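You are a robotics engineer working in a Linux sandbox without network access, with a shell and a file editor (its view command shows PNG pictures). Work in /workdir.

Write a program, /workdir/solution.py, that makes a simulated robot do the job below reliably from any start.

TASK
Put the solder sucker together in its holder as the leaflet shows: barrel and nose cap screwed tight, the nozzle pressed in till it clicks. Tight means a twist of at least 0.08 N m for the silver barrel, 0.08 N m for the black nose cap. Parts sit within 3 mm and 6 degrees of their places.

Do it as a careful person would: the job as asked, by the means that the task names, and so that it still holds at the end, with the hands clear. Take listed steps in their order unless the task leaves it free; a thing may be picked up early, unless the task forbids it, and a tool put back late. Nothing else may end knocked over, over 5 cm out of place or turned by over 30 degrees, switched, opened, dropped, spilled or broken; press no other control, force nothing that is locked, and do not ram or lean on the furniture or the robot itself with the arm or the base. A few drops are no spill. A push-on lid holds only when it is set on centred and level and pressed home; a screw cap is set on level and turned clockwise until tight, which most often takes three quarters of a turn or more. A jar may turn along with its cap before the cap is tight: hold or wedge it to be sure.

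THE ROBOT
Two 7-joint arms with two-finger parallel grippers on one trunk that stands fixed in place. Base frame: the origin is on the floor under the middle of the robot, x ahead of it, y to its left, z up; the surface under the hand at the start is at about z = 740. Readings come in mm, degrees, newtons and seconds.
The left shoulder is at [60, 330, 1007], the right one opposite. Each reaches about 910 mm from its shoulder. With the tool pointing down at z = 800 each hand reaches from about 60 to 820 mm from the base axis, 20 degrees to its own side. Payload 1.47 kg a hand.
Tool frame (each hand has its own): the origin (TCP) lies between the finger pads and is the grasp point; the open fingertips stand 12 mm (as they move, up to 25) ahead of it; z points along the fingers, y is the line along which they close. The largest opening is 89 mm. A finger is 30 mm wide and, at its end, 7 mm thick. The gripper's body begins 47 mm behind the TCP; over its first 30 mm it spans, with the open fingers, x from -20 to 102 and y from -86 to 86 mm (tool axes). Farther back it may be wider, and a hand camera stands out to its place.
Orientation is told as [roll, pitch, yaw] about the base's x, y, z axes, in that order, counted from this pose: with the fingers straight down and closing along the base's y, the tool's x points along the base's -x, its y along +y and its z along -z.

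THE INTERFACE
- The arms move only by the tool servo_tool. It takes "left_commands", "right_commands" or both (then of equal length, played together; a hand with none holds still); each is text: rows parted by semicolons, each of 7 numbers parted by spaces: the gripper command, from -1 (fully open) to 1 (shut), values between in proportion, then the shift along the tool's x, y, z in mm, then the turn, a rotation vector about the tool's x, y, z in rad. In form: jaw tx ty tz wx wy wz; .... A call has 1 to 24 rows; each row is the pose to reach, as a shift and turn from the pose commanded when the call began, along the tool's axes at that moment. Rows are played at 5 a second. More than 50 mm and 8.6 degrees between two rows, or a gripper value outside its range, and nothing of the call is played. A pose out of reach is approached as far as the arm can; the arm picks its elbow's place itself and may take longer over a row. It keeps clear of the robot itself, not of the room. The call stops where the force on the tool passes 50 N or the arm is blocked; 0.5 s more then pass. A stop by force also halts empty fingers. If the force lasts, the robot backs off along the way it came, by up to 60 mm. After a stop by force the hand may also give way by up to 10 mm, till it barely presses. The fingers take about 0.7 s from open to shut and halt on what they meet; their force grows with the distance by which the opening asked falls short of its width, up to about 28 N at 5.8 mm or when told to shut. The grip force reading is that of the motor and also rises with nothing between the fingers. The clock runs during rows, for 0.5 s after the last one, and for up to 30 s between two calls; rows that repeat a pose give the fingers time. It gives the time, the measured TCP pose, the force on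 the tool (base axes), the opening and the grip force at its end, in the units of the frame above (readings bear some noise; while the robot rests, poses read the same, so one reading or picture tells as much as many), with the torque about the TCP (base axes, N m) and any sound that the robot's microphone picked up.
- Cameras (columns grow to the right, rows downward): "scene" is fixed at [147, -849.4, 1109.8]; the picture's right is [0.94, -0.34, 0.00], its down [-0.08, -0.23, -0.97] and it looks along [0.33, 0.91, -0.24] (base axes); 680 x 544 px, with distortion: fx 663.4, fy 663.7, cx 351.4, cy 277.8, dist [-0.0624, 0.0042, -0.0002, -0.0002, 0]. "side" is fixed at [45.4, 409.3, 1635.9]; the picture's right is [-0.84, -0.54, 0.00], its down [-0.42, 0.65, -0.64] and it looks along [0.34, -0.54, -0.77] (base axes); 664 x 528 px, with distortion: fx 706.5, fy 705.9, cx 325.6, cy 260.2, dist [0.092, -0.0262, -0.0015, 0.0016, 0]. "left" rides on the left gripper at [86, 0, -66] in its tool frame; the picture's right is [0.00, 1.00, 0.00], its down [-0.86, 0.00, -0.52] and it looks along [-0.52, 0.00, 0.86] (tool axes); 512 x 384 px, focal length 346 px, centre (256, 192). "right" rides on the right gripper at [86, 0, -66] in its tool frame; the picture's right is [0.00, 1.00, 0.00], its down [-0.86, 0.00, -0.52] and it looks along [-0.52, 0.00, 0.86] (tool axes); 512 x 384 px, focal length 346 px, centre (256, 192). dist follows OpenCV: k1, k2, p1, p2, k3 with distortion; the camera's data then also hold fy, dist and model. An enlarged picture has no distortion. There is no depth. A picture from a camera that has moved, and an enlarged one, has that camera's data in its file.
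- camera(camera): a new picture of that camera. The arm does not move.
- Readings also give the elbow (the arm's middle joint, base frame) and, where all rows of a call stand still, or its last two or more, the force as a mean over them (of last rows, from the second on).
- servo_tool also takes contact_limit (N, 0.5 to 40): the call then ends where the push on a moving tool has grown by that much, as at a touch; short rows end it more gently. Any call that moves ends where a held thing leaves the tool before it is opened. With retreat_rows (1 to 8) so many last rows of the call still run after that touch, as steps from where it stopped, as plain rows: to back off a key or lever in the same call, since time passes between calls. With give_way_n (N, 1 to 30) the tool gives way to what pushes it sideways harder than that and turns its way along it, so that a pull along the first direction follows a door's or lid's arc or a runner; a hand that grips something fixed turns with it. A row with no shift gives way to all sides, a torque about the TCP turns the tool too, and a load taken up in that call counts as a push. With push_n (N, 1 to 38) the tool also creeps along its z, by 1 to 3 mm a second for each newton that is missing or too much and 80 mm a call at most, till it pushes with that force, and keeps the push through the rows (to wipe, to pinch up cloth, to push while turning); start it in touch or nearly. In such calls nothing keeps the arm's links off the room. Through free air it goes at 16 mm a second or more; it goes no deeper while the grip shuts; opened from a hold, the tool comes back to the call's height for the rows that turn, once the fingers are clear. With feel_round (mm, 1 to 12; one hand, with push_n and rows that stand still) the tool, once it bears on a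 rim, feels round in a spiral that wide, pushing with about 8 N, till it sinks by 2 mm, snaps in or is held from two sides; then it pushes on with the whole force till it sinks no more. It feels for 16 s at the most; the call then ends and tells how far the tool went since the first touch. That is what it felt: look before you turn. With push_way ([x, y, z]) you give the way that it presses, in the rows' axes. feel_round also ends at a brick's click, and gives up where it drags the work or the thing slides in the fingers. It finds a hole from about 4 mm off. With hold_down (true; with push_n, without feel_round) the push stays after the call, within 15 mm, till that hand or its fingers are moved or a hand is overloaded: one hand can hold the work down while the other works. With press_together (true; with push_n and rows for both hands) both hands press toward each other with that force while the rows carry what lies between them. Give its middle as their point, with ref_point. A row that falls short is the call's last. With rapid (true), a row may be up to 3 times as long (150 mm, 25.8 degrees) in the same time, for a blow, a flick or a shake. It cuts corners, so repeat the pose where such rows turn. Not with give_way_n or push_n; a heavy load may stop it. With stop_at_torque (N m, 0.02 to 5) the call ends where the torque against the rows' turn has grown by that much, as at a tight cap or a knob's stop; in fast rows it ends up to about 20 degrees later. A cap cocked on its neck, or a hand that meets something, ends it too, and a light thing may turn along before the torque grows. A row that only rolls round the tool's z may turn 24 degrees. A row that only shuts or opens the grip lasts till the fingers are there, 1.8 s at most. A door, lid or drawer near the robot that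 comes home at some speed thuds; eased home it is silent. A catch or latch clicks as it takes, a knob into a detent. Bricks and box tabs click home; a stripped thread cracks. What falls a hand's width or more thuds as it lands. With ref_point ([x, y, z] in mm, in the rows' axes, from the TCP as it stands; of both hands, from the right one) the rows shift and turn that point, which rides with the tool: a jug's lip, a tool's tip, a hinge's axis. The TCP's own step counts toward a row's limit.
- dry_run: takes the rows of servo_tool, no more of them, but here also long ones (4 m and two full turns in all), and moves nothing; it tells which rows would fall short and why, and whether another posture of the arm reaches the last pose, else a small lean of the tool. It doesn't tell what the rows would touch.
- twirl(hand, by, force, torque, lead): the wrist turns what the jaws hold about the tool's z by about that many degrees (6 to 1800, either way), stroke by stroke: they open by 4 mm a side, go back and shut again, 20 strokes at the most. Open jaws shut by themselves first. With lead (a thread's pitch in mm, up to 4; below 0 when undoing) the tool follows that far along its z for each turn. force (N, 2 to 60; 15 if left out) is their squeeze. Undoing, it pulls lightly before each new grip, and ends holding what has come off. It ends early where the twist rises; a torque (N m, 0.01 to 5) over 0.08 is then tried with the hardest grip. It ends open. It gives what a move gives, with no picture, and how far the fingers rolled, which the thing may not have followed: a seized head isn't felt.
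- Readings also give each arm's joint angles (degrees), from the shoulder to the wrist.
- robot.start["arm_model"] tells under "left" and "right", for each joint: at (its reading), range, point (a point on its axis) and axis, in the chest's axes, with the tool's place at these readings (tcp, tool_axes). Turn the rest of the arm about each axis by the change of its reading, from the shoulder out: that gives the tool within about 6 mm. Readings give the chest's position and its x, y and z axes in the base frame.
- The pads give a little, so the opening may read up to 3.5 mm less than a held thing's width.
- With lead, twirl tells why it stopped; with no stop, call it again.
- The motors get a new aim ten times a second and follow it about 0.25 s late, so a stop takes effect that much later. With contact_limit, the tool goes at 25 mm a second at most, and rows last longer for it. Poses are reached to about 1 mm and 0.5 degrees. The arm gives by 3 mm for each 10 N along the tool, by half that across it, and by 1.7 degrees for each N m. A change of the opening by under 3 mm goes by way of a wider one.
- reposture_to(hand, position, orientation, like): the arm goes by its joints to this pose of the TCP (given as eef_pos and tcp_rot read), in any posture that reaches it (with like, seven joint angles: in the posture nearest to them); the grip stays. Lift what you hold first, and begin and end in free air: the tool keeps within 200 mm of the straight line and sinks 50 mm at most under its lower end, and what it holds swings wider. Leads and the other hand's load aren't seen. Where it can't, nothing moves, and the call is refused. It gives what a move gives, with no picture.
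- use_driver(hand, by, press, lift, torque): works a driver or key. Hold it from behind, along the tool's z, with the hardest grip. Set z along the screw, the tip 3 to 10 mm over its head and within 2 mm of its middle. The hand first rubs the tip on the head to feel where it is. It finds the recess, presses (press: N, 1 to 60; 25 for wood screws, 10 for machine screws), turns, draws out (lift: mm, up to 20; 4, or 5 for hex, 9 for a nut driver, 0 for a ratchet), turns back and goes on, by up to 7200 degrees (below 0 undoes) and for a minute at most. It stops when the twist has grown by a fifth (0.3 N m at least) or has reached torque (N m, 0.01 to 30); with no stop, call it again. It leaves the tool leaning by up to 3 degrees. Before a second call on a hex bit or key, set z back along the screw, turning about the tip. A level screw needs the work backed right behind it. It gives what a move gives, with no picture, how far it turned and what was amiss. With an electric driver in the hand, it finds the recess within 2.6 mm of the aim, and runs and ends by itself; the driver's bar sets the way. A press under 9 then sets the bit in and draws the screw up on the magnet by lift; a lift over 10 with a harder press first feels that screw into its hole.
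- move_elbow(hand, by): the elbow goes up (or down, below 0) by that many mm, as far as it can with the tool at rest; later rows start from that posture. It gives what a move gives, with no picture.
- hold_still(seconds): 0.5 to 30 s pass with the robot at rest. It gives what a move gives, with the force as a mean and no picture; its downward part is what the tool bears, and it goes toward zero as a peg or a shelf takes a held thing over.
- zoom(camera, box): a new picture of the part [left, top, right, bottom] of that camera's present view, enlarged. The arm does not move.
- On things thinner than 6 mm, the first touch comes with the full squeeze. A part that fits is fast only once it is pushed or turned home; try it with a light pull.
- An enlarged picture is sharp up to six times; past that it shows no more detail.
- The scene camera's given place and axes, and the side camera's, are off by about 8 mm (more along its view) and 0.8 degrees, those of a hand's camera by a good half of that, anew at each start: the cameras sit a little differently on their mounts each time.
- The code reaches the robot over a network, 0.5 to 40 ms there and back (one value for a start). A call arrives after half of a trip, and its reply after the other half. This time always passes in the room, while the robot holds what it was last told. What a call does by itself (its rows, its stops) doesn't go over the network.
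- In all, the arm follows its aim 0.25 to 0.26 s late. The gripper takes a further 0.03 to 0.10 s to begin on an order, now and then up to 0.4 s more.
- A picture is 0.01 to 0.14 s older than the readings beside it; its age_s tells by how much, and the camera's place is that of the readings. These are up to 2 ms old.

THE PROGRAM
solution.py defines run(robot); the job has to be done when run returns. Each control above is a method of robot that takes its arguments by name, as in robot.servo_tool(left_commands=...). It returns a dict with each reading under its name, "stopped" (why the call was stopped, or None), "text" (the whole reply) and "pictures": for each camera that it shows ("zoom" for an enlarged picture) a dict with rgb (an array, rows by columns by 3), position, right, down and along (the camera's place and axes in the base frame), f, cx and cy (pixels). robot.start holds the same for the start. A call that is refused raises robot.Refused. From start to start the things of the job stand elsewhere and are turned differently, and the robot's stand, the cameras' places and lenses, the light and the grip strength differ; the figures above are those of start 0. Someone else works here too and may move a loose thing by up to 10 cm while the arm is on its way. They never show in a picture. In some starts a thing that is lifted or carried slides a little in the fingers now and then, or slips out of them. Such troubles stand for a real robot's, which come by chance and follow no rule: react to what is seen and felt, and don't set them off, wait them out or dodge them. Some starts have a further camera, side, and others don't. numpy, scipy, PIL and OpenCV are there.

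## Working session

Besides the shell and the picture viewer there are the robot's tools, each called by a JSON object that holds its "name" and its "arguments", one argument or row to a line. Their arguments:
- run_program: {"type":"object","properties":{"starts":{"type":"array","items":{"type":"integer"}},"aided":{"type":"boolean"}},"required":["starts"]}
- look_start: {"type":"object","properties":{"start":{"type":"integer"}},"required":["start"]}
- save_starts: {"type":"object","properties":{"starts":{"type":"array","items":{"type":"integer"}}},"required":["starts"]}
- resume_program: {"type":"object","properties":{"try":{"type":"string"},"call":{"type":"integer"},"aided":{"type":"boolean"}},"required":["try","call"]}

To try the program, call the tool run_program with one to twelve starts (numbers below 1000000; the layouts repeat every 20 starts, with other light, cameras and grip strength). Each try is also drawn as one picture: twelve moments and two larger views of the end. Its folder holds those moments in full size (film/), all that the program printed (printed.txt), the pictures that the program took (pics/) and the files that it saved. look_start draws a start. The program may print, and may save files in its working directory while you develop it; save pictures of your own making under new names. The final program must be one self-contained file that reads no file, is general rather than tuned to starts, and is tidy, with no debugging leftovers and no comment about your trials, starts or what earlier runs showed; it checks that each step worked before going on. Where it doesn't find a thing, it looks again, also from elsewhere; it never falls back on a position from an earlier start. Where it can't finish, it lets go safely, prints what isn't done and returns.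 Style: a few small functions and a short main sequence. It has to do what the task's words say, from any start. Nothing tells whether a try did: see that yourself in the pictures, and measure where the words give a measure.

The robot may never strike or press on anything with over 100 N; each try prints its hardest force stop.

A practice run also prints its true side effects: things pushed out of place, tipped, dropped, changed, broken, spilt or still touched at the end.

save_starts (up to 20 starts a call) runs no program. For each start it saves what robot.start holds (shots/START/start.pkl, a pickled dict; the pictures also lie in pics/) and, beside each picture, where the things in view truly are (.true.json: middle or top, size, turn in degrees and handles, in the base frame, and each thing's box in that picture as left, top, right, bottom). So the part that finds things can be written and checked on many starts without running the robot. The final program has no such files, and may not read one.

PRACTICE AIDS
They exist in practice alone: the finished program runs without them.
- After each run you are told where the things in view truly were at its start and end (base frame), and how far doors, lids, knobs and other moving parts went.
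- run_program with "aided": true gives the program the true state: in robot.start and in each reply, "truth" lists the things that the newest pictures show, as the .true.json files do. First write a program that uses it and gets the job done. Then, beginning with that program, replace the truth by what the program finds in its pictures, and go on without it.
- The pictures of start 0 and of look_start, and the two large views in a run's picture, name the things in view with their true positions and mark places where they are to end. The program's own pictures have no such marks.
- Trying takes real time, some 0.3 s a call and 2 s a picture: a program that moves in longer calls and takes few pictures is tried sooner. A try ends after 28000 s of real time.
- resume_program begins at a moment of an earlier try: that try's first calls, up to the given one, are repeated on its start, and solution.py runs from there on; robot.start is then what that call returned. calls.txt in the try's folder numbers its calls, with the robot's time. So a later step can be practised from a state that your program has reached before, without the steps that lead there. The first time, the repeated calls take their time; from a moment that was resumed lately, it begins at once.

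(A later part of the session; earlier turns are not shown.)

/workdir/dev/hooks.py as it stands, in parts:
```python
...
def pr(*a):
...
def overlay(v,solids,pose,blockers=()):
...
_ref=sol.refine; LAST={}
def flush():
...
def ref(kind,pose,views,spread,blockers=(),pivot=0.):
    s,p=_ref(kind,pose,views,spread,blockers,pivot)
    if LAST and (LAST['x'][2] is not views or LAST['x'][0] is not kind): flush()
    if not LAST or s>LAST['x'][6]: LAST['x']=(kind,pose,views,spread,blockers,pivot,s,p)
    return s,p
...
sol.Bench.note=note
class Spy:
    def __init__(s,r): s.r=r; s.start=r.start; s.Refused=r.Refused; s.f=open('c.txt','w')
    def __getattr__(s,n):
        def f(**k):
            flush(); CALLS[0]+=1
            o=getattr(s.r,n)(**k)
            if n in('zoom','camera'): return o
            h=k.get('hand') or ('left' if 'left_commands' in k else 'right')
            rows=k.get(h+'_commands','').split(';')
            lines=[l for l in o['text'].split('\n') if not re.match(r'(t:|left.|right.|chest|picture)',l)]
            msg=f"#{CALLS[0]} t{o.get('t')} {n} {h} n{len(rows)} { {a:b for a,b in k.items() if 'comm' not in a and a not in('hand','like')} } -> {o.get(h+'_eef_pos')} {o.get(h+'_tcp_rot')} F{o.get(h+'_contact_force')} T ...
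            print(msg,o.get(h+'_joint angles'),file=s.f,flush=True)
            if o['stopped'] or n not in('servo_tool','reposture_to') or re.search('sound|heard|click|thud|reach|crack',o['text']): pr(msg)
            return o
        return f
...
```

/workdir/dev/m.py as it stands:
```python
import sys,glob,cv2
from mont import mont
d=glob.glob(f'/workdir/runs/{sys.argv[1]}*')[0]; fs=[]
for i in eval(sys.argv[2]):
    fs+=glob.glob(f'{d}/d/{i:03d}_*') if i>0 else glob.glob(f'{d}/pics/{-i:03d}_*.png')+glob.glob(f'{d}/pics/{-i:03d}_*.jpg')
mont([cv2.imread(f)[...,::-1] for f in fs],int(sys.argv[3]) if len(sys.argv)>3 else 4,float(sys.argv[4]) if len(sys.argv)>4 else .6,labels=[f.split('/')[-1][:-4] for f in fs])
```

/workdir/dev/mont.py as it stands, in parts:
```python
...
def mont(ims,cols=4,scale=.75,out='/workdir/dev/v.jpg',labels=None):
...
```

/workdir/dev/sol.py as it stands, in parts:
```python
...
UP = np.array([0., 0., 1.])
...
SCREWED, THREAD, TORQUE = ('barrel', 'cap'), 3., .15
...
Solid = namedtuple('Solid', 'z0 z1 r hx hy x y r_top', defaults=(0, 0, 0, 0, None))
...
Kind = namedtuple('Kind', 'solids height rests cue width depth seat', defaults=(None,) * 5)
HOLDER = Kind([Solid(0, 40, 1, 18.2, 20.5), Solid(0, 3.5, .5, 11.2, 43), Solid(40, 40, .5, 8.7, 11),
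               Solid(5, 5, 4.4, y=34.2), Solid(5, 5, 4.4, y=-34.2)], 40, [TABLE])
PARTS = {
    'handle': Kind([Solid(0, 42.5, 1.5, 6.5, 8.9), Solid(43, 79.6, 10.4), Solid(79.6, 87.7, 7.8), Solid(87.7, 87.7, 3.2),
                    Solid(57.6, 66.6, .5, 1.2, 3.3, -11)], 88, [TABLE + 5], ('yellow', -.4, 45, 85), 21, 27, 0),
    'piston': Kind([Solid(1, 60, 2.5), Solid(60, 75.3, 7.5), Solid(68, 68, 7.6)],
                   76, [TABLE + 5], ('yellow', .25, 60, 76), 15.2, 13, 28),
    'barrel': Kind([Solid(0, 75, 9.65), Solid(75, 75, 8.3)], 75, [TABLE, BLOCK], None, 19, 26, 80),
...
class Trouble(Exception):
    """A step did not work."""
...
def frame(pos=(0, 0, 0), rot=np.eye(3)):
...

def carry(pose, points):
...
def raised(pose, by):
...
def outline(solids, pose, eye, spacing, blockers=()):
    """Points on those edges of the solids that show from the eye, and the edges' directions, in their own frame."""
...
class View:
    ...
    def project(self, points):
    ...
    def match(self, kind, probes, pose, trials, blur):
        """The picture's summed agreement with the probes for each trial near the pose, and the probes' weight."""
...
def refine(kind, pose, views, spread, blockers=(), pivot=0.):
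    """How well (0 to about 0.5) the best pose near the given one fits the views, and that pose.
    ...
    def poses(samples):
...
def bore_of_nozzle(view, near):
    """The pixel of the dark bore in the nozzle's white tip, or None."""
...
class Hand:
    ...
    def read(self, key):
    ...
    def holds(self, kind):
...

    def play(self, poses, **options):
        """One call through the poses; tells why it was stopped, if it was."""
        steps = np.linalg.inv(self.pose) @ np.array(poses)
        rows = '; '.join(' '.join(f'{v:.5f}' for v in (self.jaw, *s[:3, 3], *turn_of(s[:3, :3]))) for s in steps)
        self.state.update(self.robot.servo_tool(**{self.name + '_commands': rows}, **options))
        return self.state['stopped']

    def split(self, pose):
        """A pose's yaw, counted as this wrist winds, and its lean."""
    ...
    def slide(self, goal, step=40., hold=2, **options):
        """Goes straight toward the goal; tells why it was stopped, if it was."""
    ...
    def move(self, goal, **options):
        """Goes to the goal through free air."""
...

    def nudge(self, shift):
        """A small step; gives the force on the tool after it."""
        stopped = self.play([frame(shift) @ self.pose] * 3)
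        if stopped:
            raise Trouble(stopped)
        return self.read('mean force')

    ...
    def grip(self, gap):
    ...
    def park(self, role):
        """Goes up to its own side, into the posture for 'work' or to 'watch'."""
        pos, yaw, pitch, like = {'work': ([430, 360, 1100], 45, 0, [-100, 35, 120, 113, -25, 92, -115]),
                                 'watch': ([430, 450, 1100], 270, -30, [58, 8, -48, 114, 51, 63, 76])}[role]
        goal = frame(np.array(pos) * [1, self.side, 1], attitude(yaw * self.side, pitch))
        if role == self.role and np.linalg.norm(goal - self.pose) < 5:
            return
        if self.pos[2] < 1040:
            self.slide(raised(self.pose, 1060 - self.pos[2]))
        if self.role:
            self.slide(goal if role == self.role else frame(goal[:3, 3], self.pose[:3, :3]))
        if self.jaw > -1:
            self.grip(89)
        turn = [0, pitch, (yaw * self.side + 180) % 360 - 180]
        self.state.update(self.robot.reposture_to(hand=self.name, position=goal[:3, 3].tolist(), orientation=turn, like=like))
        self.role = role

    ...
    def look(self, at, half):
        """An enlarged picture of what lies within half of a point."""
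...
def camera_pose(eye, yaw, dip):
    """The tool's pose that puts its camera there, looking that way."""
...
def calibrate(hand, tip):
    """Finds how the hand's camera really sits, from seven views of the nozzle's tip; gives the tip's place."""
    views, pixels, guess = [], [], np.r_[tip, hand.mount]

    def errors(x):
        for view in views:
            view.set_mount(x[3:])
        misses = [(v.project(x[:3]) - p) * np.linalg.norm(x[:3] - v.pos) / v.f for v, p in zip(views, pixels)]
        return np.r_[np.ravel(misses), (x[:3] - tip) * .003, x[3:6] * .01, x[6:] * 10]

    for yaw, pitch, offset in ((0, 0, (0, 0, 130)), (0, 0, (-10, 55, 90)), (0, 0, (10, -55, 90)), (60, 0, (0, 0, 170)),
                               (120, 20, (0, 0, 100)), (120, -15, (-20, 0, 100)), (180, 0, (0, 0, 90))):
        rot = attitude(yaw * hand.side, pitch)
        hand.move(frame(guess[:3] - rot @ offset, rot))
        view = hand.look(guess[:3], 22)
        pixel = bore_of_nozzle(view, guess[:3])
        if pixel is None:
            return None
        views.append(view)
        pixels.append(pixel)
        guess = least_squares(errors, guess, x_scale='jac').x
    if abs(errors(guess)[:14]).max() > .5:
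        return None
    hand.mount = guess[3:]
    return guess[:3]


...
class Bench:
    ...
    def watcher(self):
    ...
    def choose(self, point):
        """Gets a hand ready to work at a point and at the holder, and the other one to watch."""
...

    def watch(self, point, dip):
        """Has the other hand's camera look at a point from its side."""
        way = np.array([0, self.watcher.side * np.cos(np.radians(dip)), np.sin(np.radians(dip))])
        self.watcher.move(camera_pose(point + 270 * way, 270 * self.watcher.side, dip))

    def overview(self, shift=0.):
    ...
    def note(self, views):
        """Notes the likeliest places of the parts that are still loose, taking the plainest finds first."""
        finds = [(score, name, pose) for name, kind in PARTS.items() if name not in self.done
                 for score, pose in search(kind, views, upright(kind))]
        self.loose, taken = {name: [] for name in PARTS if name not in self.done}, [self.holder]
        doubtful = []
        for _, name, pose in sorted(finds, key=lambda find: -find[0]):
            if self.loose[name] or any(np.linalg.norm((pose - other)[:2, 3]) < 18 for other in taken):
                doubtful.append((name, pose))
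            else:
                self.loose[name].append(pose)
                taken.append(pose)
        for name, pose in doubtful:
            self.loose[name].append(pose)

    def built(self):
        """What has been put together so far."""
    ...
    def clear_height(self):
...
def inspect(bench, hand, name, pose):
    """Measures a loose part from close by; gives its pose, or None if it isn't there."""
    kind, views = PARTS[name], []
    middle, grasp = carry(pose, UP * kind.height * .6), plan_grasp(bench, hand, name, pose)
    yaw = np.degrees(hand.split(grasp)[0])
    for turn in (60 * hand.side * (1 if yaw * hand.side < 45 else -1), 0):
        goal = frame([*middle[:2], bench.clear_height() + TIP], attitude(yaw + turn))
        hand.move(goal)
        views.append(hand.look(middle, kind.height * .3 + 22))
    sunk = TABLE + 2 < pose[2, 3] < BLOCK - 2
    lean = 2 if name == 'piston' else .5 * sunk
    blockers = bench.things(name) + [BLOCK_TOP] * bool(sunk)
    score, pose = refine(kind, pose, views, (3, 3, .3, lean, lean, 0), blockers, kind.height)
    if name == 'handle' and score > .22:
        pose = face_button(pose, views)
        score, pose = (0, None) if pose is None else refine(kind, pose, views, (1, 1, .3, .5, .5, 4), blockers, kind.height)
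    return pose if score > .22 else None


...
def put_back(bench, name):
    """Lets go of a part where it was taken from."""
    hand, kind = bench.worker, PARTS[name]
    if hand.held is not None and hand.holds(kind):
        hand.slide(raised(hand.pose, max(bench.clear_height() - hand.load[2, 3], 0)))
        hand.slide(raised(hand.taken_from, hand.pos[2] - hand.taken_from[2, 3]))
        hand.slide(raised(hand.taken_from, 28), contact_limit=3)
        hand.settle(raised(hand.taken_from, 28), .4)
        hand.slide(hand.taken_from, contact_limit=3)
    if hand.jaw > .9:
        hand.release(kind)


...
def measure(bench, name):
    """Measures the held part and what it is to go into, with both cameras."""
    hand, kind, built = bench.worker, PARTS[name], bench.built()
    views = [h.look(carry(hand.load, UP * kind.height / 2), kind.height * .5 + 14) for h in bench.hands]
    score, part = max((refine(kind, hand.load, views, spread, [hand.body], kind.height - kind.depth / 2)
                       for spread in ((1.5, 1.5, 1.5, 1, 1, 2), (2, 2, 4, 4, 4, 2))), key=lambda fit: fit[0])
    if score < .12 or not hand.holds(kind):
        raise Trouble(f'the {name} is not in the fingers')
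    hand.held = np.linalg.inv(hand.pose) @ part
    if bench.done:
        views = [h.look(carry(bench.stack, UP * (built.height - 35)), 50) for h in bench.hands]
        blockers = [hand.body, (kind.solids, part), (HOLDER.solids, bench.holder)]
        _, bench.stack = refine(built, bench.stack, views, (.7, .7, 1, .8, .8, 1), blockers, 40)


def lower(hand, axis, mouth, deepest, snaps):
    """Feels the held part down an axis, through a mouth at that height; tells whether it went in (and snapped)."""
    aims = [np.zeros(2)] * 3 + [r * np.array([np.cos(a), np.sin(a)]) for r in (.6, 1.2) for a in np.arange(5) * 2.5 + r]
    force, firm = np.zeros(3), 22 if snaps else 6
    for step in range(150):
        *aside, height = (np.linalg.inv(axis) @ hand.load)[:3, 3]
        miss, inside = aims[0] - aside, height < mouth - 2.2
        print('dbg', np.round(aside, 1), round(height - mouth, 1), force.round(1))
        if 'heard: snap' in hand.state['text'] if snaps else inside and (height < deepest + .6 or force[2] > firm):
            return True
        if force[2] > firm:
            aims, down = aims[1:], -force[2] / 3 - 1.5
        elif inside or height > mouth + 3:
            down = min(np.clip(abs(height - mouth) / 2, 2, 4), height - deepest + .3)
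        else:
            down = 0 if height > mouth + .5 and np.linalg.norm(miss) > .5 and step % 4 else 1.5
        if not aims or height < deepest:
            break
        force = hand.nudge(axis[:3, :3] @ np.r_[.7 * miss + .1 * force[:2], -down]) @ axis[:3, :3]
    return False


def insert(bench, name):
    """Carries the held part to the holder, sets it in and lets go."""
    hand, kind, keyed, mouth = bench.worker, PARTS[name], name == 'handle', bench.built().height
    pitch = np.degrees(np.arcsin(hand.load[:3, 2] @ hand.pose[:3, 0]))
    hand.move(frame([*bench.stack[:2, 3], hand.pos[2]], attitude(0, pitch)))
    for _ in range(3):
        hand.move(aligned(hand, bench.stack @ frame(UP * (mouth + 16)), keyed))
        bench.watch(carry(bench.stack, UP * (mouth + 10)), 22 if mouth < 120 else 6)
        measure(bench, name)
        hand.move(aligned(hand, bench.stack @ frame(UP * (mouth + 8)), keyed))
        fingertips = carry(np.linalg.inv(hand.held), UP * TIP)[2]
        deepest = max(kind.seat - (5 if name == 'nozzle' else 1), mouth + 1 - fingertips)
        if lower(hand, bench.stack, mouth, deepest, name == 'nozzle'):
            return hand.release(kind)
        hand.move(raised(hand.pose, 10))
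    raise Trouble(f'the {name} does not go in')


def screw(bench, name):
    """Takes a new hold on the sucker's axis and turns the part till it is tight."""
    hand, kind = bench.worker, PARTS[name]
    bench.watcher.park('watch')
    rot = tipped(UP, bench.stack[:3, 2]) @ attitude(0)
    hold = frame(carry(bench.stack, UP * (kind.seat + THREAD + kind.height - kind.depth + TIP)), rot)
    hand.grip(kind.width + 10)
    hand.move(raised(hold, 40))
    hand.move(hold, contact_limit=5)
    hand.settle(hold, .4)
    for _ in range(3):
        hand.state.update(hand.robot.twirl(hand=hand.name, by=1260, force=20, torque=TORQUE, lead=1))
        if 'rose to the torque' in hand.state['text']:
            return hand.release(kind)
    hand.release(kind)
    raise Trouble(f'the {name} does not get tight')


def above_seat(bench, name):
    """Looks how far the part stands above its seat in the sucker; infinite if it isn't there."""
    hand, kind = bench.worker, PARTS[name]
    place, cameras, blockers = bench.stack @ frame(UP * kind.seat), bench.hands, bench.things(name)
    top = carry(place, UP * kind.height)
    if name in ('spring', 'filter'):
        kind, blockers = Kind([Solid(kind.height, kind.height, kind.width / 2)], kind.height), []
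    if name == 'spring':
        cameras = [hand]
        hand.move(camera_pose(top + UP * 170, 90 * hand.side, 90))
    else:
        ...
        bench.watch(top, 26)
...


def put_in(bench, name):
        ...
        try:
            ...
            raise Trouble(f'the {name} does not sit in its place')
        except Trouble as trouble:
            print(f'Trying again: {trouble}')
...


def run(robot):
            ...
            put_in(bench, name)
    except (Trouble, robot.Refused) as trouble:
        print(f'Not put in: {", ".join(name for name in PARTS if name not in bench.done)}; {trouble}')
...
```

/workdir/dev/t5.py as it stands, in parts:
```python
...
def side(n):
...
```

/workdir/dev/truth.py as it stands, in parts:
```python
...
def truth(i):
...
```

```bash
cd /workdir/dev; grep -v '^\[' ../runs/019_start57/o.txt | cut -c1-230 | tail -22; echo; tail -5 ../runs/019_start55/c.txt | cut -c1-600; python - <<'E'
from truth import *
import numpy as np
for i in range(20):
    t=truth(i)
    print(i, t if i==0 else '')
    break
E
```

```text
  fit stack 0.39 foot [535.33 -48.3  747.93] axis [-0.54 -0.67] yaw 0.3 | moved [0.58 1.63 0.14] top [-0.01  0.5   0.13] pics [22, 23]
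  fit barrel 0.50 foot [534.77 -49.73 827.49] axis [0.07 0.08] yaw -0.9 | moved [ 0.18 -0.5  -0.42] top [ 0.98  0.48 -0.43] pics [24, 25]
  fit spring 0.40 foot [436.2  -50.52 739.71] axis [0. 0.] yaw 0.0 | moved [ 2.2   0.48 -0.29] top [ 2.2   0.48 -0.29] pics [26, 27]
  fit spring 0.32 foot [532.82 -50.77 917.91] axis [0.25 0.61] yaw -0.0 | moved [-1.34  0.06  0.4 ] top [-0.82  0.63  0.39] pics [28, 29]
  fit stack 0.43 foot [535.59 -50.06 747.5 ] axis [-0.67  0.02] yaw -0.2 | moved [ 0.25 -1.76 -0.4 ] top [-0.11  0.13 -0.42] pics [30, 31]
  fit filter 0.52 foot [560.14  47.27 765.84] axis [0. 0.] yaw 0.0 | moved [ 0.14  0.77 -0.16] top [ 0.14  0.77 -0.16] pics [33, 34]
  fit filter 0.38 foot [534.35 -49.34 919.82] axis [-0.32 -0.52] yaw -0.1 | moved [ 0.13  0.29 -0.03] top [ 0.2   0.16 -0.03] pics [35, 36]
  fit stack 0.48 foot [534.67 -49.98 747.89] axis [-0.21  0.11] yaw -0.5 | moved [-0.92  0.07  0.4 ] top [0.33 0.3  0.39] pics [37, 38]
  fit cap 0.47 foot [507.95 144.08 766.41] axis [0. 0.] yaw 0.0 | moved [0.45 1.58 0.41] top [0.45 1.58 0.41] pics [41, 42]
  fit cap 0.42 foot [533.92 -48.43 917.84] axis [ 0.4  -0.31] yaw -0.1 | moved [ 0.59  0.59 -0.78] top [ 0.84  0.5  -0.78] pics [43, 44]
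  fit stack 0.46 foot [534.98 -49.88 747.48] axis [-0.3   0.05] yaw -0.4 | moved [ 0.3   0.1  -0.42] top [ 0.06 -0.04 -0.42] pics [45, 46]
  fit stack 0.48 foot [534.76 -49.66 747.84] axis [-0.26  0.15] yaw -0.3 | moved [-0.21  0.22  0.37] top [-0.08  0.48  0.37] pics [49, 50]
  fit cap 0.34 foot [535.1  -49.48 894.83] axis [-0.47 -0.59] yaw -1.4 | moved [ 1.   -0.2  -0.01] top [ 0.94 -0.41 -0.02] pics [51, 52]
  fit nozzle 0.48 foot [489.51  58.35 760.05] axis [0.1  0.14] yaw -0.0 | moved [1.51 2.85 0.05] top [1.56 2.92 0.05] pics [53, 54]
  fit nozzle 0.18 foot [529.28 -49.12 921.07] axis [3.93 2.61] yaw -0.5 | moved [-4.53 -0.48 -5.66] top [-2.52  0.73 -5.76] pics [55, 56]
  fit stack 0.47 foot [535.34 -49.89 747.53] axis [-0.21  0.03] yaw -0.4 | moved [ 0.57 -0.23 -0.31] top [ 0.72 -0.56 -0.31] pics [57, 58]
>> Trying again: the nozzle is not in the fingers
#529 t911.0 servo_tool right n6 {'contact_limit': 3} -> [491.6, 58.5, 956.8] [-0.3, 0.1, 0.4] F[-0.5, -1.2, 0.7] T[0.12, -0.02, 0.01] gap 12.0 27.9 stopped in row 1 (right hand): the force on the tool changed by as much as was ask
>> Not put in: nozzle; row 1 steps farther than a row can; nothing moved
#531 t912.4 servo_tool left n5 {} -> [535.6, 118.5, 1040.0] [3.3, -51.2, -93.2] F[0.4, 1.4, -1.0] T[0.52, -0.22, -0.18] gap 88.4 0.0 stops so far: 1, the hardest at 50 N stopped in row 5 (right hand): the force on the tool passed 
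#536 t922.3 servo_tool right n4 {} -> [432.8, -357.8, 1101.4] [-0.1, -0.1, -45.1] F[0.1, -0.4, -0.8] T[0.0, -0.01, 0.01] gap 88.4 0.1 heard: thud stops so far: 1, the hardest at 50 N
real 614 calls 537 rss 254

#65 t72.5 servo_tool right n3 {} -> [477.8, 180.1, 880.4] [0.1, -11.9, -120.0] F[0.5, -0.2, 0.1] T[0.0, 0.0, -0.04] gap 89.0 0.1  [48.2, 71.0, 20.9, 18.7, -20.9, 103.2, -5.4]
#66 t73.2 servo_tool right n3 {} -> [477.8, 180.1, 880.3] [0.1, -11.9, -120.0] F[0.4, 0.2, 0.1] T[0.02, 0.03, 0.01] gap 89.0 0.1  [48.2, 71.0, 20.9, 18.7, -20.9, 103.2, -5.4]
#67 t74.1 servo_tool right n7 {} -> [476.0, 179.2, 891.8] [0.1, -11.8, -120.0] F[0.3, 0.8, 0.7] T[-0.01, -0.01, -0.01] gap 89.0 0.1  [47.8, 69.0, 20.8, 20.6, -20.6, 103.3, -5.1]
#68 t78.4 servo_tool right n17 {} -> [431.3, -360.3, 1100.9] [-0.1, 0.0, -45.0] F[0.0, 0.6, 1.4] T[0.01, -0.01, 0.02] gap 89.0 0.0  [2.5, -20.2, -5.7, 115.0, -2.1, 85.2, -137.6]
#69 t81.7 reposture_to right n1 {'position': [430.0, -360.0, 1100.0], 'orientation': [0, 0, -45]} -> [429.7, -359.9, 1100.3] [0.0, -0.1, -45.0] F[-0.1, 0.6, 0.9] T[-0.02, 0.0, 0.0] gap 89.0 0.1  [-106.9, 43.3, 129.3, 113.1, -32.3, 96.5, -107.6]
0 {'blue sucker handle': {'name': 'blue sucker handle', 'centre': [377.0, 0.0, 789.0], 'size': [21.0, 24.0, 88.0], 'yaw': -115.0, 'tilt': 0, 'foot_top_z': [745.0, 833.0]}, 'brass piston': {'name': 'brass piston', 'centre': [416.0, 81.0, 783.0], 'size': [15.0, 15.0, 76.0], 'yaw': -115.0, 'tilt': 2, 'foot_top_z': [745.0, 821.0], 'box': [39, 67, 89, 95]}, 'steel spring': {'name': 'steel spring', 'centre': [564.0, 129.0, 760.0], 'size': [14.0, 14.0, 40.0], 'yaw': -52.0, 'tilt': 0, 'foot_top_z': [740.0, 780.0], 'box': [153, 194, 173, 223]}, 'yellow filter': {'name': 'yellow filter', 'centre': [329.0, 5.0, 771.0], 'size': [15.0, 15.0, 10.0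], 'yaw': 112.0, 'tilt': 0, 'foot_top_z': [766.0, 776.0]}, 'silver barrel': {'name': 'silver barrel', 'centre': [546.0, 8.0, 777.0], 'size': [19.0, 19.0, 75.0], 'yaw': -5.0, 'tilt': 0, 'foot_top_z': [740.0, 815.0], 'box': [7, 178, 66, 233]}, 'black nose cap': {'name': 'black nose cap', 'centre': [307.0, 70.0, 774.0], 'size': [25.0, 25.0, 16.0], 'yaw': -177.0, 'tilt': 0, 'foot_top_z': [766.0, 782.0]}, 'white nozzle': {'name': 'white nozzle', 'centre': [274.0, 46.0, 774.0], 'size': [12.0, 12.0, 28.0], 'yaw': -115.0, 'tilt': 0, 'foot_top_z': [760.0, 788.0]}, 'sucker parts block': {'name': 'sucker parts block', 'centre': [347.0, 65.0, 753.0], 'size': [140.0, 160.0, 26.0], 'yaw': -115.0, 'tilt': 0, 'foot_top_z': [740.0, 766.0], 'box': [0, 0, 141, 107]}, 'silver heat sink': {'name': 'silver heat sink', 'centre': [445.0, -390.0, 750.0], 'size': [50.0, 30.0, 20.0], 'yaw': -95.0, 'tilt': 0, 'foot_top_z': [740.0, 760.0]}, 'yellow taped transformer': {'name': 'yellow taped transformer', 'centre': [325.0, -390.0, 754.0], 'size': [42.0, 35.0, 28.0], 'yaw': -84.0, 'tilt': 0, 'foot_top_z': [740.0, 768.0]}, 'leaflet': {'name': 'leaflet', 'centre': [759.0, -107.0, 873.0], 'size': [420.0, 193.0, 265.0], 'yaw': -85.0, 'tilt': 0, 'foot_top_z': [740.0, 1005.0], 'box': [0, 254, 179, 384]}, 'brown flat box left side': {'name': 'brown flat box left side', 'centre': [401.0, -476.0, 741.0], 'moves': 'turns', 'axis': [1.0, 0.0, 0.0], 'pivot': [401.0, -498.0, 741.0], 'now': 0.0, 'shut_open': [90.0, 0.0]}, 'brown flat box left back ear': {'name': 'brown flat box left back ear', 'centre': [493.0, -476.0, 741.0], 'handles': [[512.0, -485.0, 741.0]], 'moves': 'turns', 'axis': [0.0, -1.0, 0.0], 'pivot': [467.0, -475.0, 741.0], 'now': 0.0, 'shut_open': [90.0, 0.0]}, 'brown flat box left front ear': {'name':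 'brown flat box left front ear', 'centre': [307.0, -476.0, 741.0], 'handles': [[285.0, -485.0, 741.0]], 'moves': 'turns', 'axis': [0.0, 1.0, 0.0], 'pivot': [336.0, -475.0, 741.0], 'now': -0.0, 'shut_open': [90.0, 0.0]}, 'brown flat box left lid wing': {'name': 'brown flat box left lid wing', 'centre': [583.0, -486.0, 741.0], 'handles': [[593.0, -474.0, 741.0]], 'moves': 'turns', 'axis': [1.0, 0.0, 0.0], 'pivot': [580.0, -503.0, 741.0], 'now': 0.0, 'shut_open': [90.0, 0.0]}}
```

```bash
cd /workdir/dev; python - <<'E'
from truth import *
import numpy as np
for i in range(20):
    t=truth(i)
    row=[]
    for n in ['blue sucker handle','brass piston','silver barrel','steel spring','yellow filter','black nose cap','white nozzle','sucker parts block']:
        c=t.get(n,{}).get('centre',[0,0,0]); row.append('%4d,%4d'%(c[0],c[1]))
    nz=t.get('white nozzle',{}).get('centre',[0,0,0])
    print(i,' |'.join(row),'reach L %d R %d'%(np.hypot(nz[0]-60,nz[1]-330),np.hypot(nz[0]-60,nz[1]+330)), 'hyaw',t['blue sucker handle']['yaw'])
E
python m.py 019_start57 "[55,56,57,58]" 4 .8
```

```text
0  377,   0 | 416,  81 | 546,   8 | 564, 129 | 329,   5 | 307,  70 | 274,  46 | 347,  65 reach L 355 R 432 hyaw -115.0
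1  485,  59 | 500, 148 | 552, 148 | 362, -85 | 388, 169 | 381, 121 | 373,  74 | 438, 112 reach L 404 R 511 hyaw -99.0
2  544,  71 | 543, 161 | 554, -55 | 284, -37 | 429, 162 | 474,  97 | 431,  66 | 488, 116 reach L 455 R 542 hyaw -89.0
3  559,  71 | 557, 162 | 493, 225 | 378, 103 | 524, 150 | 506,  56 | 446,  65 | 503, 115 reach L 468 R 552 hyaw -88.0
4  554,  74 | 556, 164 | 313,   8 | 594, -12 | 430, 119 | 513, 161 | 442,  72 | 500, 120 reach L 460 R 554 hyaw -90.0
5  513,  30 | 539, 116 | 680,  63 | 561, -64 | 422, 163 | 538,  70 | 404,  59 | 473,  89 reach L 437 R 519 hyaw -106.0
6  550,  69 | 546, 160 | 645, -95 | 304, -14 | 503, 170 | 472,  91 | 438,  61 | 493, 112 reach L 463 R 543 hyaw -87.0
7  600, -71 | 608,  19 | 355,-174 | 612,-187 | 503,   5 | 546,  19 | 488, -65 | 549, -21 reach L 582 R 503 hyaw -94.0
8  570, 128 | 567, 218 | 529,  58 | 380, -40 | 475, 221 | 578, 171 | 458, 121 | 514, 171 reach L 449 R 601 hyaw -88.0
9  418, 108 | 429, 198 | 501, 145 | 496, -53 | 371, 191 | 348, 123 | 306, 119 | 369, 160 reach L 324 R 511 hyaw -97.0
10  512,  18 | 541, 103 | 268,  64 | 346,  87 | 458,  83 | 419,  96 | 405,  50 | 475,  78 reach L 444 R 513 hyaw -108.0
11  402, -84 | 356,  -6 | 546,-229 | 489,  21 | 268, -46 | 289, -86 | 307,-144 | 331, -73 reach L 534 R 309 hyaw -59.0
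12  603, -14 | 643,  67 | 430, -36 | 673,  56 | 541, 119 | 586,  78 | 500,  32 | 573,  51 reach L 531 R 569 hyaw -115.0
13  502,  59 | 509, 150 | 593, 164 | 541,-117 | 483, 106 | 393, 112 | 390,  65 | 451, 109 reach L 423 R 514 hyaw -94.0
14  543,  66 | 536, 156 | 339,  78 | 587, -14 | 537, 120 | 427, 101 | 431,  54 | 484, 107 reach L 462 R 533 hyaw -85.0
15  560,  94 | 605, 172 | 404,  43 | 429, -31 | 531, 204 | 493, 175 | 461, 147 | 535, 161 reach L 440 R 623 hyaw -119.0
16  528,  45 | 527, 135 | 281, 164 | 598, 172 | 421, 116 | 468,  34 | 415,  41 | 472,  90 reach L 457 R 513 hyaw -89.0
17  602,  58 | 605, 149 | 683,  45 | 436, -51 | 561,  47 | 508, 144 | 490,  58 | 549, 105 reach L 508 R 579 hyaw -91.0
18  504, -84 | 486,   5 | 565,-110 | 279,-129 | 373, -64 | 434,-102 | 395,-110 | 441, -51 reach L 553 R 400 hyaw -78.0
19  369,  -7 | 368,  84 | 489,  -2 | 265, 179 | 330, 101 | 255,  36 | 257, -12 | 313,  38 reach L 394 R 374 hyaw -88.0
```

View /workdir/dev/v.jpg

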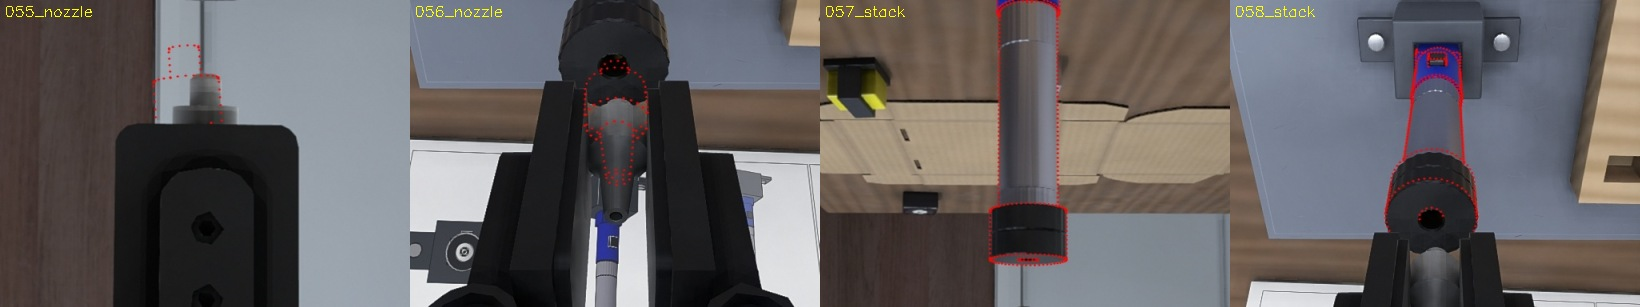

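```bash
cd /workdir/dev; cat t7.py | head -30; cat > t10.py <<'E'
import pickle,sys,glob,numpy as np,cv2
import hooks,sol
from sol import *
from mont import mont
def load(run): return pickle.load(open(glob.glob(f'/workdir/runs/{run}*/fits.pkl')[0],'rb'))
if __name__=='__main__':
  ims=[]
  for d in sorted(glob.glob('/workdir/runs/01[59]_*/fits.pkl')):
    for f in pickle.load(open(d,'rb')):
        if f['name']=='nozzle' and f['pose'][2,3]>910:
            k=PARTS['nozzle']; out=[]
            for sp in ((1.5,1.5,1.5,1,1,2),(2,2,4,4,4,2)):
                s,p=hooks._ref(k,f['pose'],f['views'],sp,f['blockers'],f['pivot'])
                each=[v.match(k,outline(k.solids,p,v.pos,1.,f['blockers']),p,p[None],.2) for v in f['views']]
                out.append(f"{s:.2f} {(p-f['pose'])[:3,3].round(1)} "+' '.join(f'{a[0]/(b+1e-9):.2f}/{b:.0f}' for a,b in each))
                if sp[0]==1.5: ims+= [hooks.overlay(v,k.solids,p,f['blockers']) for v in f['views']]
            print(d.split('/')[-2],' || '.join(out))
  mont(ims[-16:],4,.7)
E
python t10.py
```

```text
import pickle,sys,glob
from hooks import *; from mont import mont
ims=[]
for f in pickle.load(open(glob.glob(f'/workdir/runs/{sys.argv[1]}*')[0]+'/fits.pkl','rb')):
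    if f['name']=='spring':
        K=PARTS['spring']
        for k in range(3):
            s,p=refine(K,f['pose'],f['views'],f['spread'],f['blockers'],f['pivot']); print(round(s,2),(np.linalg.inv(f['pose'])@p)[:3,3],np.degrees(p[:2,2]))
        for v in f['views']:
            key=[k for k in v.fields][-1]; sc=v.f/np.linalg.norm(p[:3,3]-v.pos)
            ims+=[overlay(v,K.solids,p,f['blockers']),np.uint8(np.clip(v.channel('wiry',sc,key[2])*100,0,255))]
mont(ims,4,.7)
>> 015_start0 0.25 [-0.1  0.1  0.6] 0.28/48 0.26/176 || 0.26 [-0.1  0.3  0.4] 0.34/51 0.26/177
015_start0 0.25 [-0.1  0.1  0.6] 0.28/48 0.26/176 || 0.26 [-0.1  0.3  0.4] 0.34/51 0.26/177
>> 015_start1 0.26 [ 0.2 -0.  -0.7] 0.25/52 0.30/178 || 0.27 [ 0.4 -0.1 -0.7] 0.28/52 0.30/171
015_start1 0.26 [ 0.2 -0.  -0.7] 0.25/52 0.30/178 || 0.27 [ 0.4 -0.1 -0.7] 0.28/52 0.30/171
>> 015_start11 0.25 [ 0.3 -0.   0.3] 0.38/48 0.24/167 || 0.26 [ 0.3 -0.2  0.3] 0.38/48 0.25/170
015_start11 0.25 [ 0.3 -0.   0.3] 0.38/48 0.24/167 || 0.26 [ 0.3 -0.2  0.3] 0.38/48 0.25/170
>> 015_start13 0.22 [-0.   0.2  0.9] 0.30/51 0.22/178 || 0.23 [-0.   0.3  1.1] 0.36/50 0.21/178
015_start13 0.22 [-0.   0.2  0.9] 0.30/51 0.22/178 || 0.23 [-0.   0.3  1.1] 0.36/50 0.21/178
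>> 015_start14 0.25 [-0.1  0.6  0.8] 0.20/49 0.28/180 || 0.26 [0.  0.7 0.6] 0.25/51 0.29/181
015_start14 0.25 [-0.1  0.6  0.8] 0.20/49 0.28/180 || 0.26 [0.  0.7 0.6] 0.25/51 0.29/181
>> 015_start3 0.26 [-0.3 -0.1  0.2] 0.39/46 0.25/177 || 0.26 [-0.3 -0.1  0.2] 0.39/46 0.25/177
015_start3 0.26 [-0.3 -0.1  0.2] 0.39/46 0.25/177 || 0.26 [-0.3 -0.1  0.2] 0.39/46 0.25/177
>> 019_start42 0.25 [-0.2 -0.9  1.1] 0.35/47 0.25/172 || 0.18 [-3.4  0.3 -5. ] 0.16/87 0.17/173
019_start42 0.25 [-0.2 -0.9  1.1] 0.35/47 0.25/172 || 0.18 [-3.4  0.3 -5. ] 0.16/87 0.17/173
>> 019_start46 0.26 [ 0.2  0.  -0.4] 0.34/53 0.27/173 || 0.23 [ 0.1 -0.1 -0.4] 0.36/51 0.29/176
019_start46 0.26 [ 0.2  0.  -0.4] 0.34/53 0.27/173 || 0.23 [ 0.1 -0.1 -0.4] 0.36/51 0.29/176
>> 019_start47 0.26 [0.4 0.7 0.2] 0.33/51 0.27/170 || 0.27 [0.3 0.8 0.6] 0.31/50 0.28/170
019_start47 0.26 [0.4 0.7 0.2] 0.33/51 0.27/170 || 0.27 [0.3 0.8 0.6] 0.31/50 0.28/170
>> 019_start50 0.24 [-0.6  0.1  0.2] 0.29/50 0.26/169 || 0.23 [-0.6 -0.1  0.2] 0.29/49 0.25/173
019_start50 0.24 [-0.6  0.1  0.2] 0.29/50 0.26/169 || 0.23 [-0.6 -0.1  0.2] 0.29/49 0.25/173
>> 019_start52 0.24 [ 0.1  0.1 -0.2] 0.45/79 0.16/180 || 0.10 [-3.4 -0.3 -4.5] 0.04/64 0.13/181
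019_start52 0.24 [ 0.1  0.1 -0.2] 0.45/79 0.16/180 || 0.10 [-3.4 -0.3 -4.5] 0.04/64 0.13/181
>> 019_start56 0.24 [-1.  -0.1  1.7] 0.21/68 0.27/173 || 0.26 [ 0.2 -0.3  1.2] 0.31/62 0.27/180
019_start56 0.24 [-1.  -0.1  1.7] 0.21/68 0.27/173 || 0.26 [ 0.2 -0.3  1.2] 0.31/62 0.27/180
>> 019_start57 0.19 [0.3 0.4 0.2] 0.16/51 0.21/178 || 0.18 [-4.5 -0.5 -5.6] 0.22/54 0.16/187
019_start57 0.19 [0.3 0.4 0.2] 0.16/51 0.21/178 || 0.18 [-4.5 -0.5 -5.6] 0.22/54 0.16/187
>> 019_start57 0.10 [-0.9  0.2  1.1] -0.02/63 0.14/180 || 0.13 [-1.9  0.3  1.2] 0.09/63 0.16/170
019_start57 0.10 [-0.9  0.2  1.1] -0.02/63 0.14/180 || 0.13 [-1.9  0.3  1.2] 0.09/63 0.16/170
```

View /workdir/dev/v.jpg

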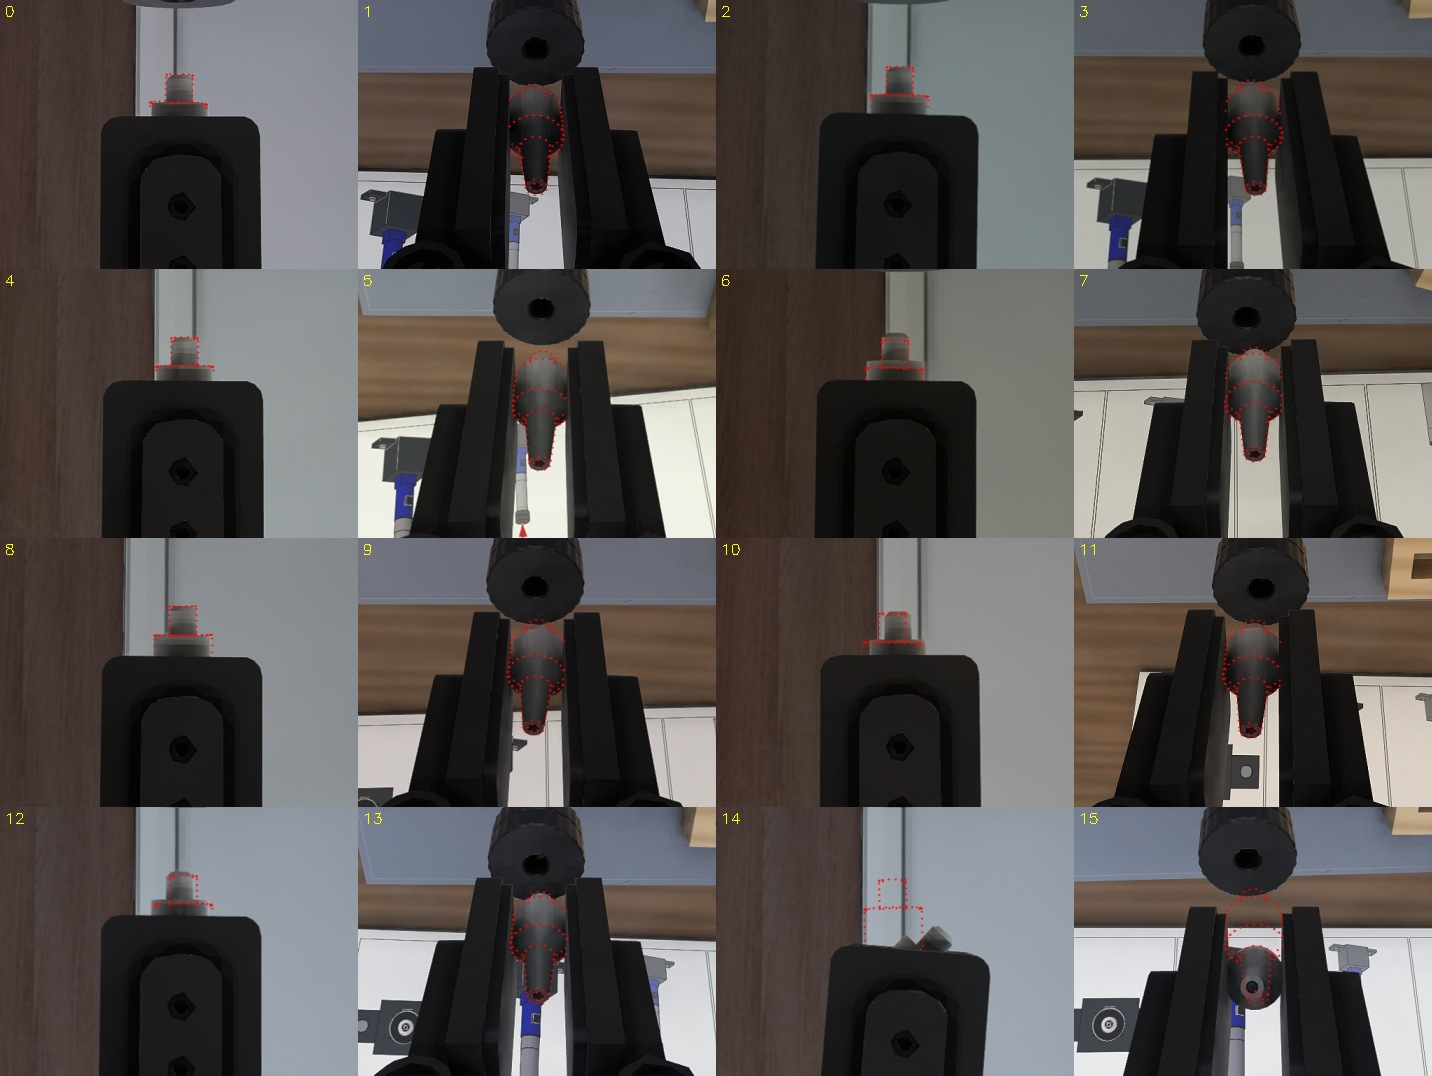

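```bash
cd /workdir/dev; cat > t11.py <<'E'
import pickle,glob,numpy as np,cv2
import hooks,sol
from sol import *
from mont import mont
ims=[]
for d in sorted(glob.glob('/workdir/runs/019_*/fits.pkl'))[:5]:
    for f in pickle.load(open(d,'rb')):
        if f['name']=='stack' and len(f['views'])==1:
            v=f['views'][0]; c=v.project(carry(f['pose'],UP*40)).astype(int)
            im=hooks.overlay(v,f['kind'].solids,f['pose'])
            ims.append(cv2.resize(im[c[1]-90:c[1]+90,c[0]-90:c[0]+90],None,fx=2,fy=2,interpolation=cv2.INTER_CUBIC))
mont(ims,5,.9)
E
python t11.py
```

```text
(no output)
```

View /workdir/dev/v.jpg

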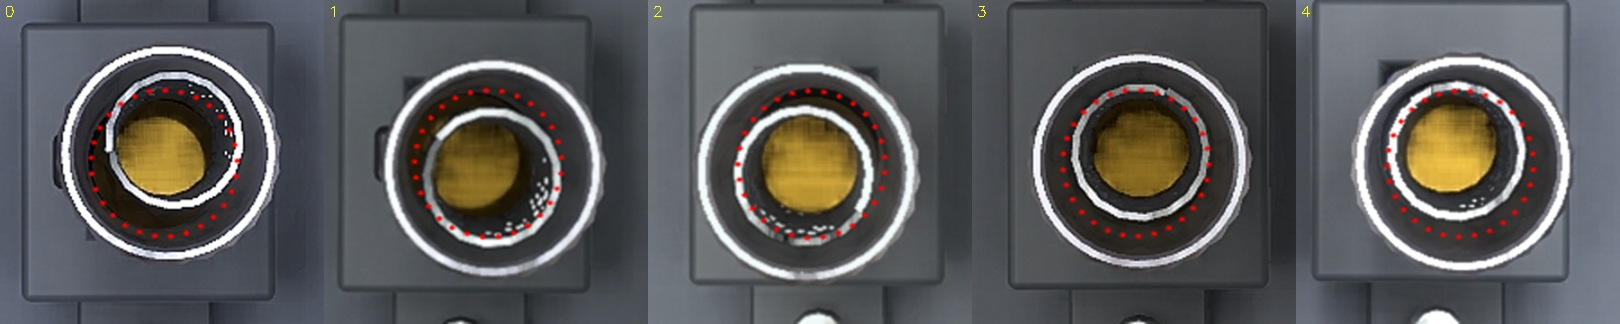

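```bash
cd /workdir/dev; cp sol.py sol_v2.py; python - <<'E'
s=open('sol.py').read()
def rep(a,b,n=1):
    global s
    assert s.count(a)==n,(s.count(a),a)
    s=s.replace(a,b)
rep('''    def play(self, poses, **options):
        """One call through the poses; tells why it was stopped, if it was."""
''','''    def call(self, control, **arguments):
        """Uses one of the robot's controls; tells why it was stopped, if it was."""
        try:
            self.state.update(control(**arguments))
        except self.robot.Refused as refusal:
            raise Trouble(str(refusal)) from refusal
        return self.state['stopped']

    def play(self, poses, **options):
        """One call through the poses."""
''')
rep('''        self.state.update(self.robot.servo_tool(**{self.name + '_commands': rows}, **options))
        return self.state['stopped']
''','''        return self.call(self.robot.servo_tool, **{self.name + '_commands': rows}, **options)
''')
rep('''    def nudge(self, shift):
        """A small step; gives the force on the tool after it."""
        stopped = self.play([frame(shift) @ self.pose] * 3)
        if stopped:
            raise Trouble(stopped)
''','''    def near(self, goal):
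        """Goes as near to the goal as the arm reaches."""
        stopped = self.slide(goal)
        if stopped:
            raise Trouble(stopped)

    def nudge(self, shift):
        """A small step; gives the force on the tool after it."""
        stopped = self.play([frame(np.clip(shift, -10, 10)) @ self.pose] * 3)
        if stopped:
            raise Trouble(stopped)
''')
rep('''        if self.jaw > -1:
            self.grip(89)
''','''        if self.jaw > -1 and self.held is None:
            self.grip(89)
''')
rep('''        self.state.update(self.robot.reposture_to(hand=self.name, position=goal[:3, 3].tolist(), orientation=turn, like=like))
''','''        self.call(self.robot.reposture_to, hand=self.name, position=goal[:3, 3].tolist(), orientation=turn, like=like)
''')
rep('''        hand.move(frame(guess[:3] - rot @ offset, rot))
        view = hand.look(guess[:3], 22)
        pixel = bore_of_nozzle(view, guess[:3])
        if pixel is None:
            return None
        views.append(view)
        pixels.append(pixel)
        guess = least_squares(errors, guess, x_scale='jac').x
    if abs(errors(guess)[:14]).max() > .5:
        return None
''','''        hand.near(frame(guess[:3] - rot @ offset, rot))
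        view = hand.look(guess[:3], 22)
        pixel = bore_of_nozzle(view, guess[:3])
        if pixel is not None:
            views.append(view)
            pixels.append(pixel)
            guess = least_squares(errors, guess, x_scale='jac').x
        elif not views:
            break
    if len(views) < 6 or abs(errors(guess)[:-9]).max() > .5:
        return None
''')
rep('''    def watch(self, point, dip):
        """Has the other hand's camera look at a point from its side."""
        way = np.array([0, self.watcher.side * np.cos(np.radians(dip)), np.sin(np.radians(dip))])
        self.watcher.move(camera_pose(point + 270 * way, 270 * self.watcher.side, dip))
''','''    def watch(self, point, dip, swing=0.):
        """Has the other hand's camera look at a point from its side, swung toward the robot by some degrees."""
        yaw = (270 + swing) * self.watcher.side
        back = Rotation.from_euler('yz', [dip, yaw], degrees=True).apply([-270, 0, 0])
        self.watcher.near(camera_pose(point + back, yaw, dip))
''')
rep('''        self.loose, taken = {name: [] for name in PARTS if name not in self.done}, [self.holder]
        doubtful = []
        for _, name, pose in sorted(finds, key=lambda find: -find[0]):
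            if self.loose[name] or any(np.linalg.norm((pose - other)[:2, 3]) < 18 for other in taken):
''','''        self.loose, taken, doubtful = {name: [] for name in PARTS if name not in self.done}, [], []
        for _, name, pose in sorted(finds, key=lambda find: -find[0]):
            if np.linalg.norm((pose - self.holder)[:2, 3]) < 30:
                continue
            if self.loose[name] or any(np.linalg.norm((pose - other)[:2, 3]) < 18 for other in taken):
''')
rep('''    if name == 'handle' and score > .22:''','''    if name == 'handle' and score > .22:''')
rep('''    return pose if score > .22 else None''','''    return pose if score > .27 else None''')
rep('''    hand, kind = bench.worker, PARTS[name]
    if hand.held is not None and hand.holds(kind):
        hand.slide(raised(hand.pose, max(bench.clear_height() - hand.load[2, 3], 0)))
''','''    hand, kind = bench.worker, PARTS[name]
    bench.watcher.park('watch')
    if hand.held is not None and hand.holds(kind):
        hand.slide(raised(hand.pose, max(bench.clear_height() - hand.load[2, 3], 0)))
''')
rep('''    views = [h.look(carry(hand.load, UP * kind.height / 2), kind.height * .5 + 14) for h in bench.hands]
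    score, part = max((refine(kind, hand.load, views, spread, [hand.body], kind.height - kind.depth / 2)
                       for spread in ((1.5, 1.5, 1.5, 1, 1, 2), (2, 2, 4, 4, 4, 2))), key=lambda fit: fit[0])
    if score < .12 or not hand.holds(kind):
        raise Trouble(f'the {name} is not in the fingers')
    hand.held = np.linalg.inv(hand.pose) @ part
    if bench.done:
        views = [h.look(carry(bench.stack, UP * (built.height - 35)), 50) for h in bench.hands]
        blockers = [hand.body, (kind.solids, part), (HOLDER.solids, bench.holder)]
        _, bench.stack = refine(built, bench.stack, views, (.7, .7, 1, .8, .8, 1), blockers, 40)
''','''    of_part, of_stack, dip = [], [], 20 if built.height < 120 else 6
    for camera, stand in ((hand, None), (bench.watcher, (dip + 6, 20)), (bench.watcher, (dip, 0))):
        if stand:
            bench.watch(carry(bench.stack, UP * (built.height + 10)), *stand)
        of_part.append(camera.look(carry(hand.load, UP * kind.height / 2), kind.height * .5 + 14))
        of_stack += [camera.look(carry(bench.stack, UP * (built.height - 35)), 50)] if bench.done else []
    as_taken, as_slid = (refine(kind, hand.load, of_part, spread, [hand.body], kind.height - kind.depth / 2)
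                         for spread in ((1.5, 1.5, 1.5, 1, 1, 5), (3, 2, 4, 2, 6, 8)))
    score, part = as_slid if as_slid[0] > as_taken[0] + .02 else as_taken
    if score < .12 or not hand.holds(kind):
        raise Trouble(f'the {name} is not in the fingers')
    hand.held = np.linalg.inv(hand.pose) @ part
    if bench.done:
        blockers = [hand.body, (kind.solids, part), (HOLDER.solids, bench.holder)]
        _, bench.stack = refine(built, bench.stack, of_stack, (.7, .7, 1, .8, .8, 1), blockers, 40)
''')
rep('''        bench.watch(carry(bench.stack, UP * (mouth + 10)), 22 if mouth < 120 else 6)
''','')
rep("22 if snaps else 6","16 if snaps else 6")
rep('''        hand.state.update(hand.robot.twirl(hand=hand.name, by=1260, force=20, torque=TORQUE, lead=1))
''','''        hand.call(hand.robot.twirl, hand=hand.name, by=1260, force=20, torque=TORQUE, lead=1)
''')
rep('''        kind, blockers = Kind([Solid(kind.height, kind.height, kind.width / 2)], kind.height), []
''','''        rims = (5.6, 6.4) if name == 'spring' else (7.45,)
        kind, blockers = Kind([Solid(kind.height, kind.height, r) for r in rims], kind.height), []
''')
rep("    except (Trouble, robot.Refused) as trouble:","    except Trouble as trouble:")
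open('sol.py','w').write(s)
h=open('hooks.py').read()
h=h.replace("class Spy:",'''_pick=sol.pick
def pick(b,name):
    if os.path.exists('/workdir/dev/NEG'):
        b.choose(b.holder[:3,3]); pr('  NEG',name); r=sol.above_seat(b,name); flush(); pr('  NEG result',r); b.watcher.park('watch')
    _pick(b,name)
sol.pick=pick
class Spy:''')
h=h.replace("if not LAST or s>LAST['x'][6]:","if not LAST or s>LAST['x'][6]+(.02 if spread[0]==3 and spread[2]==4 else 0):")
open('hooks.py','w').write(h)
E
touch NEG; python -c "
import sol,numpy as np
from scipy.spatial.transform import Rotation
print(Rotation.from_euler('yz',[20,290],degrees=True).apply([-270,0,0]), Rotation.from_euler('yz',[20,-290],degrees=True).apply([-270,0,0]))"; cat ../solution.py
```

```text
[-86.77632731 238.41599982  92.3454387 ] [ -86.77632731 -238.41599982   92.3454387 ]
import sys; sys.path.insert(0,'/workdir/dev')
from hooks import run
```

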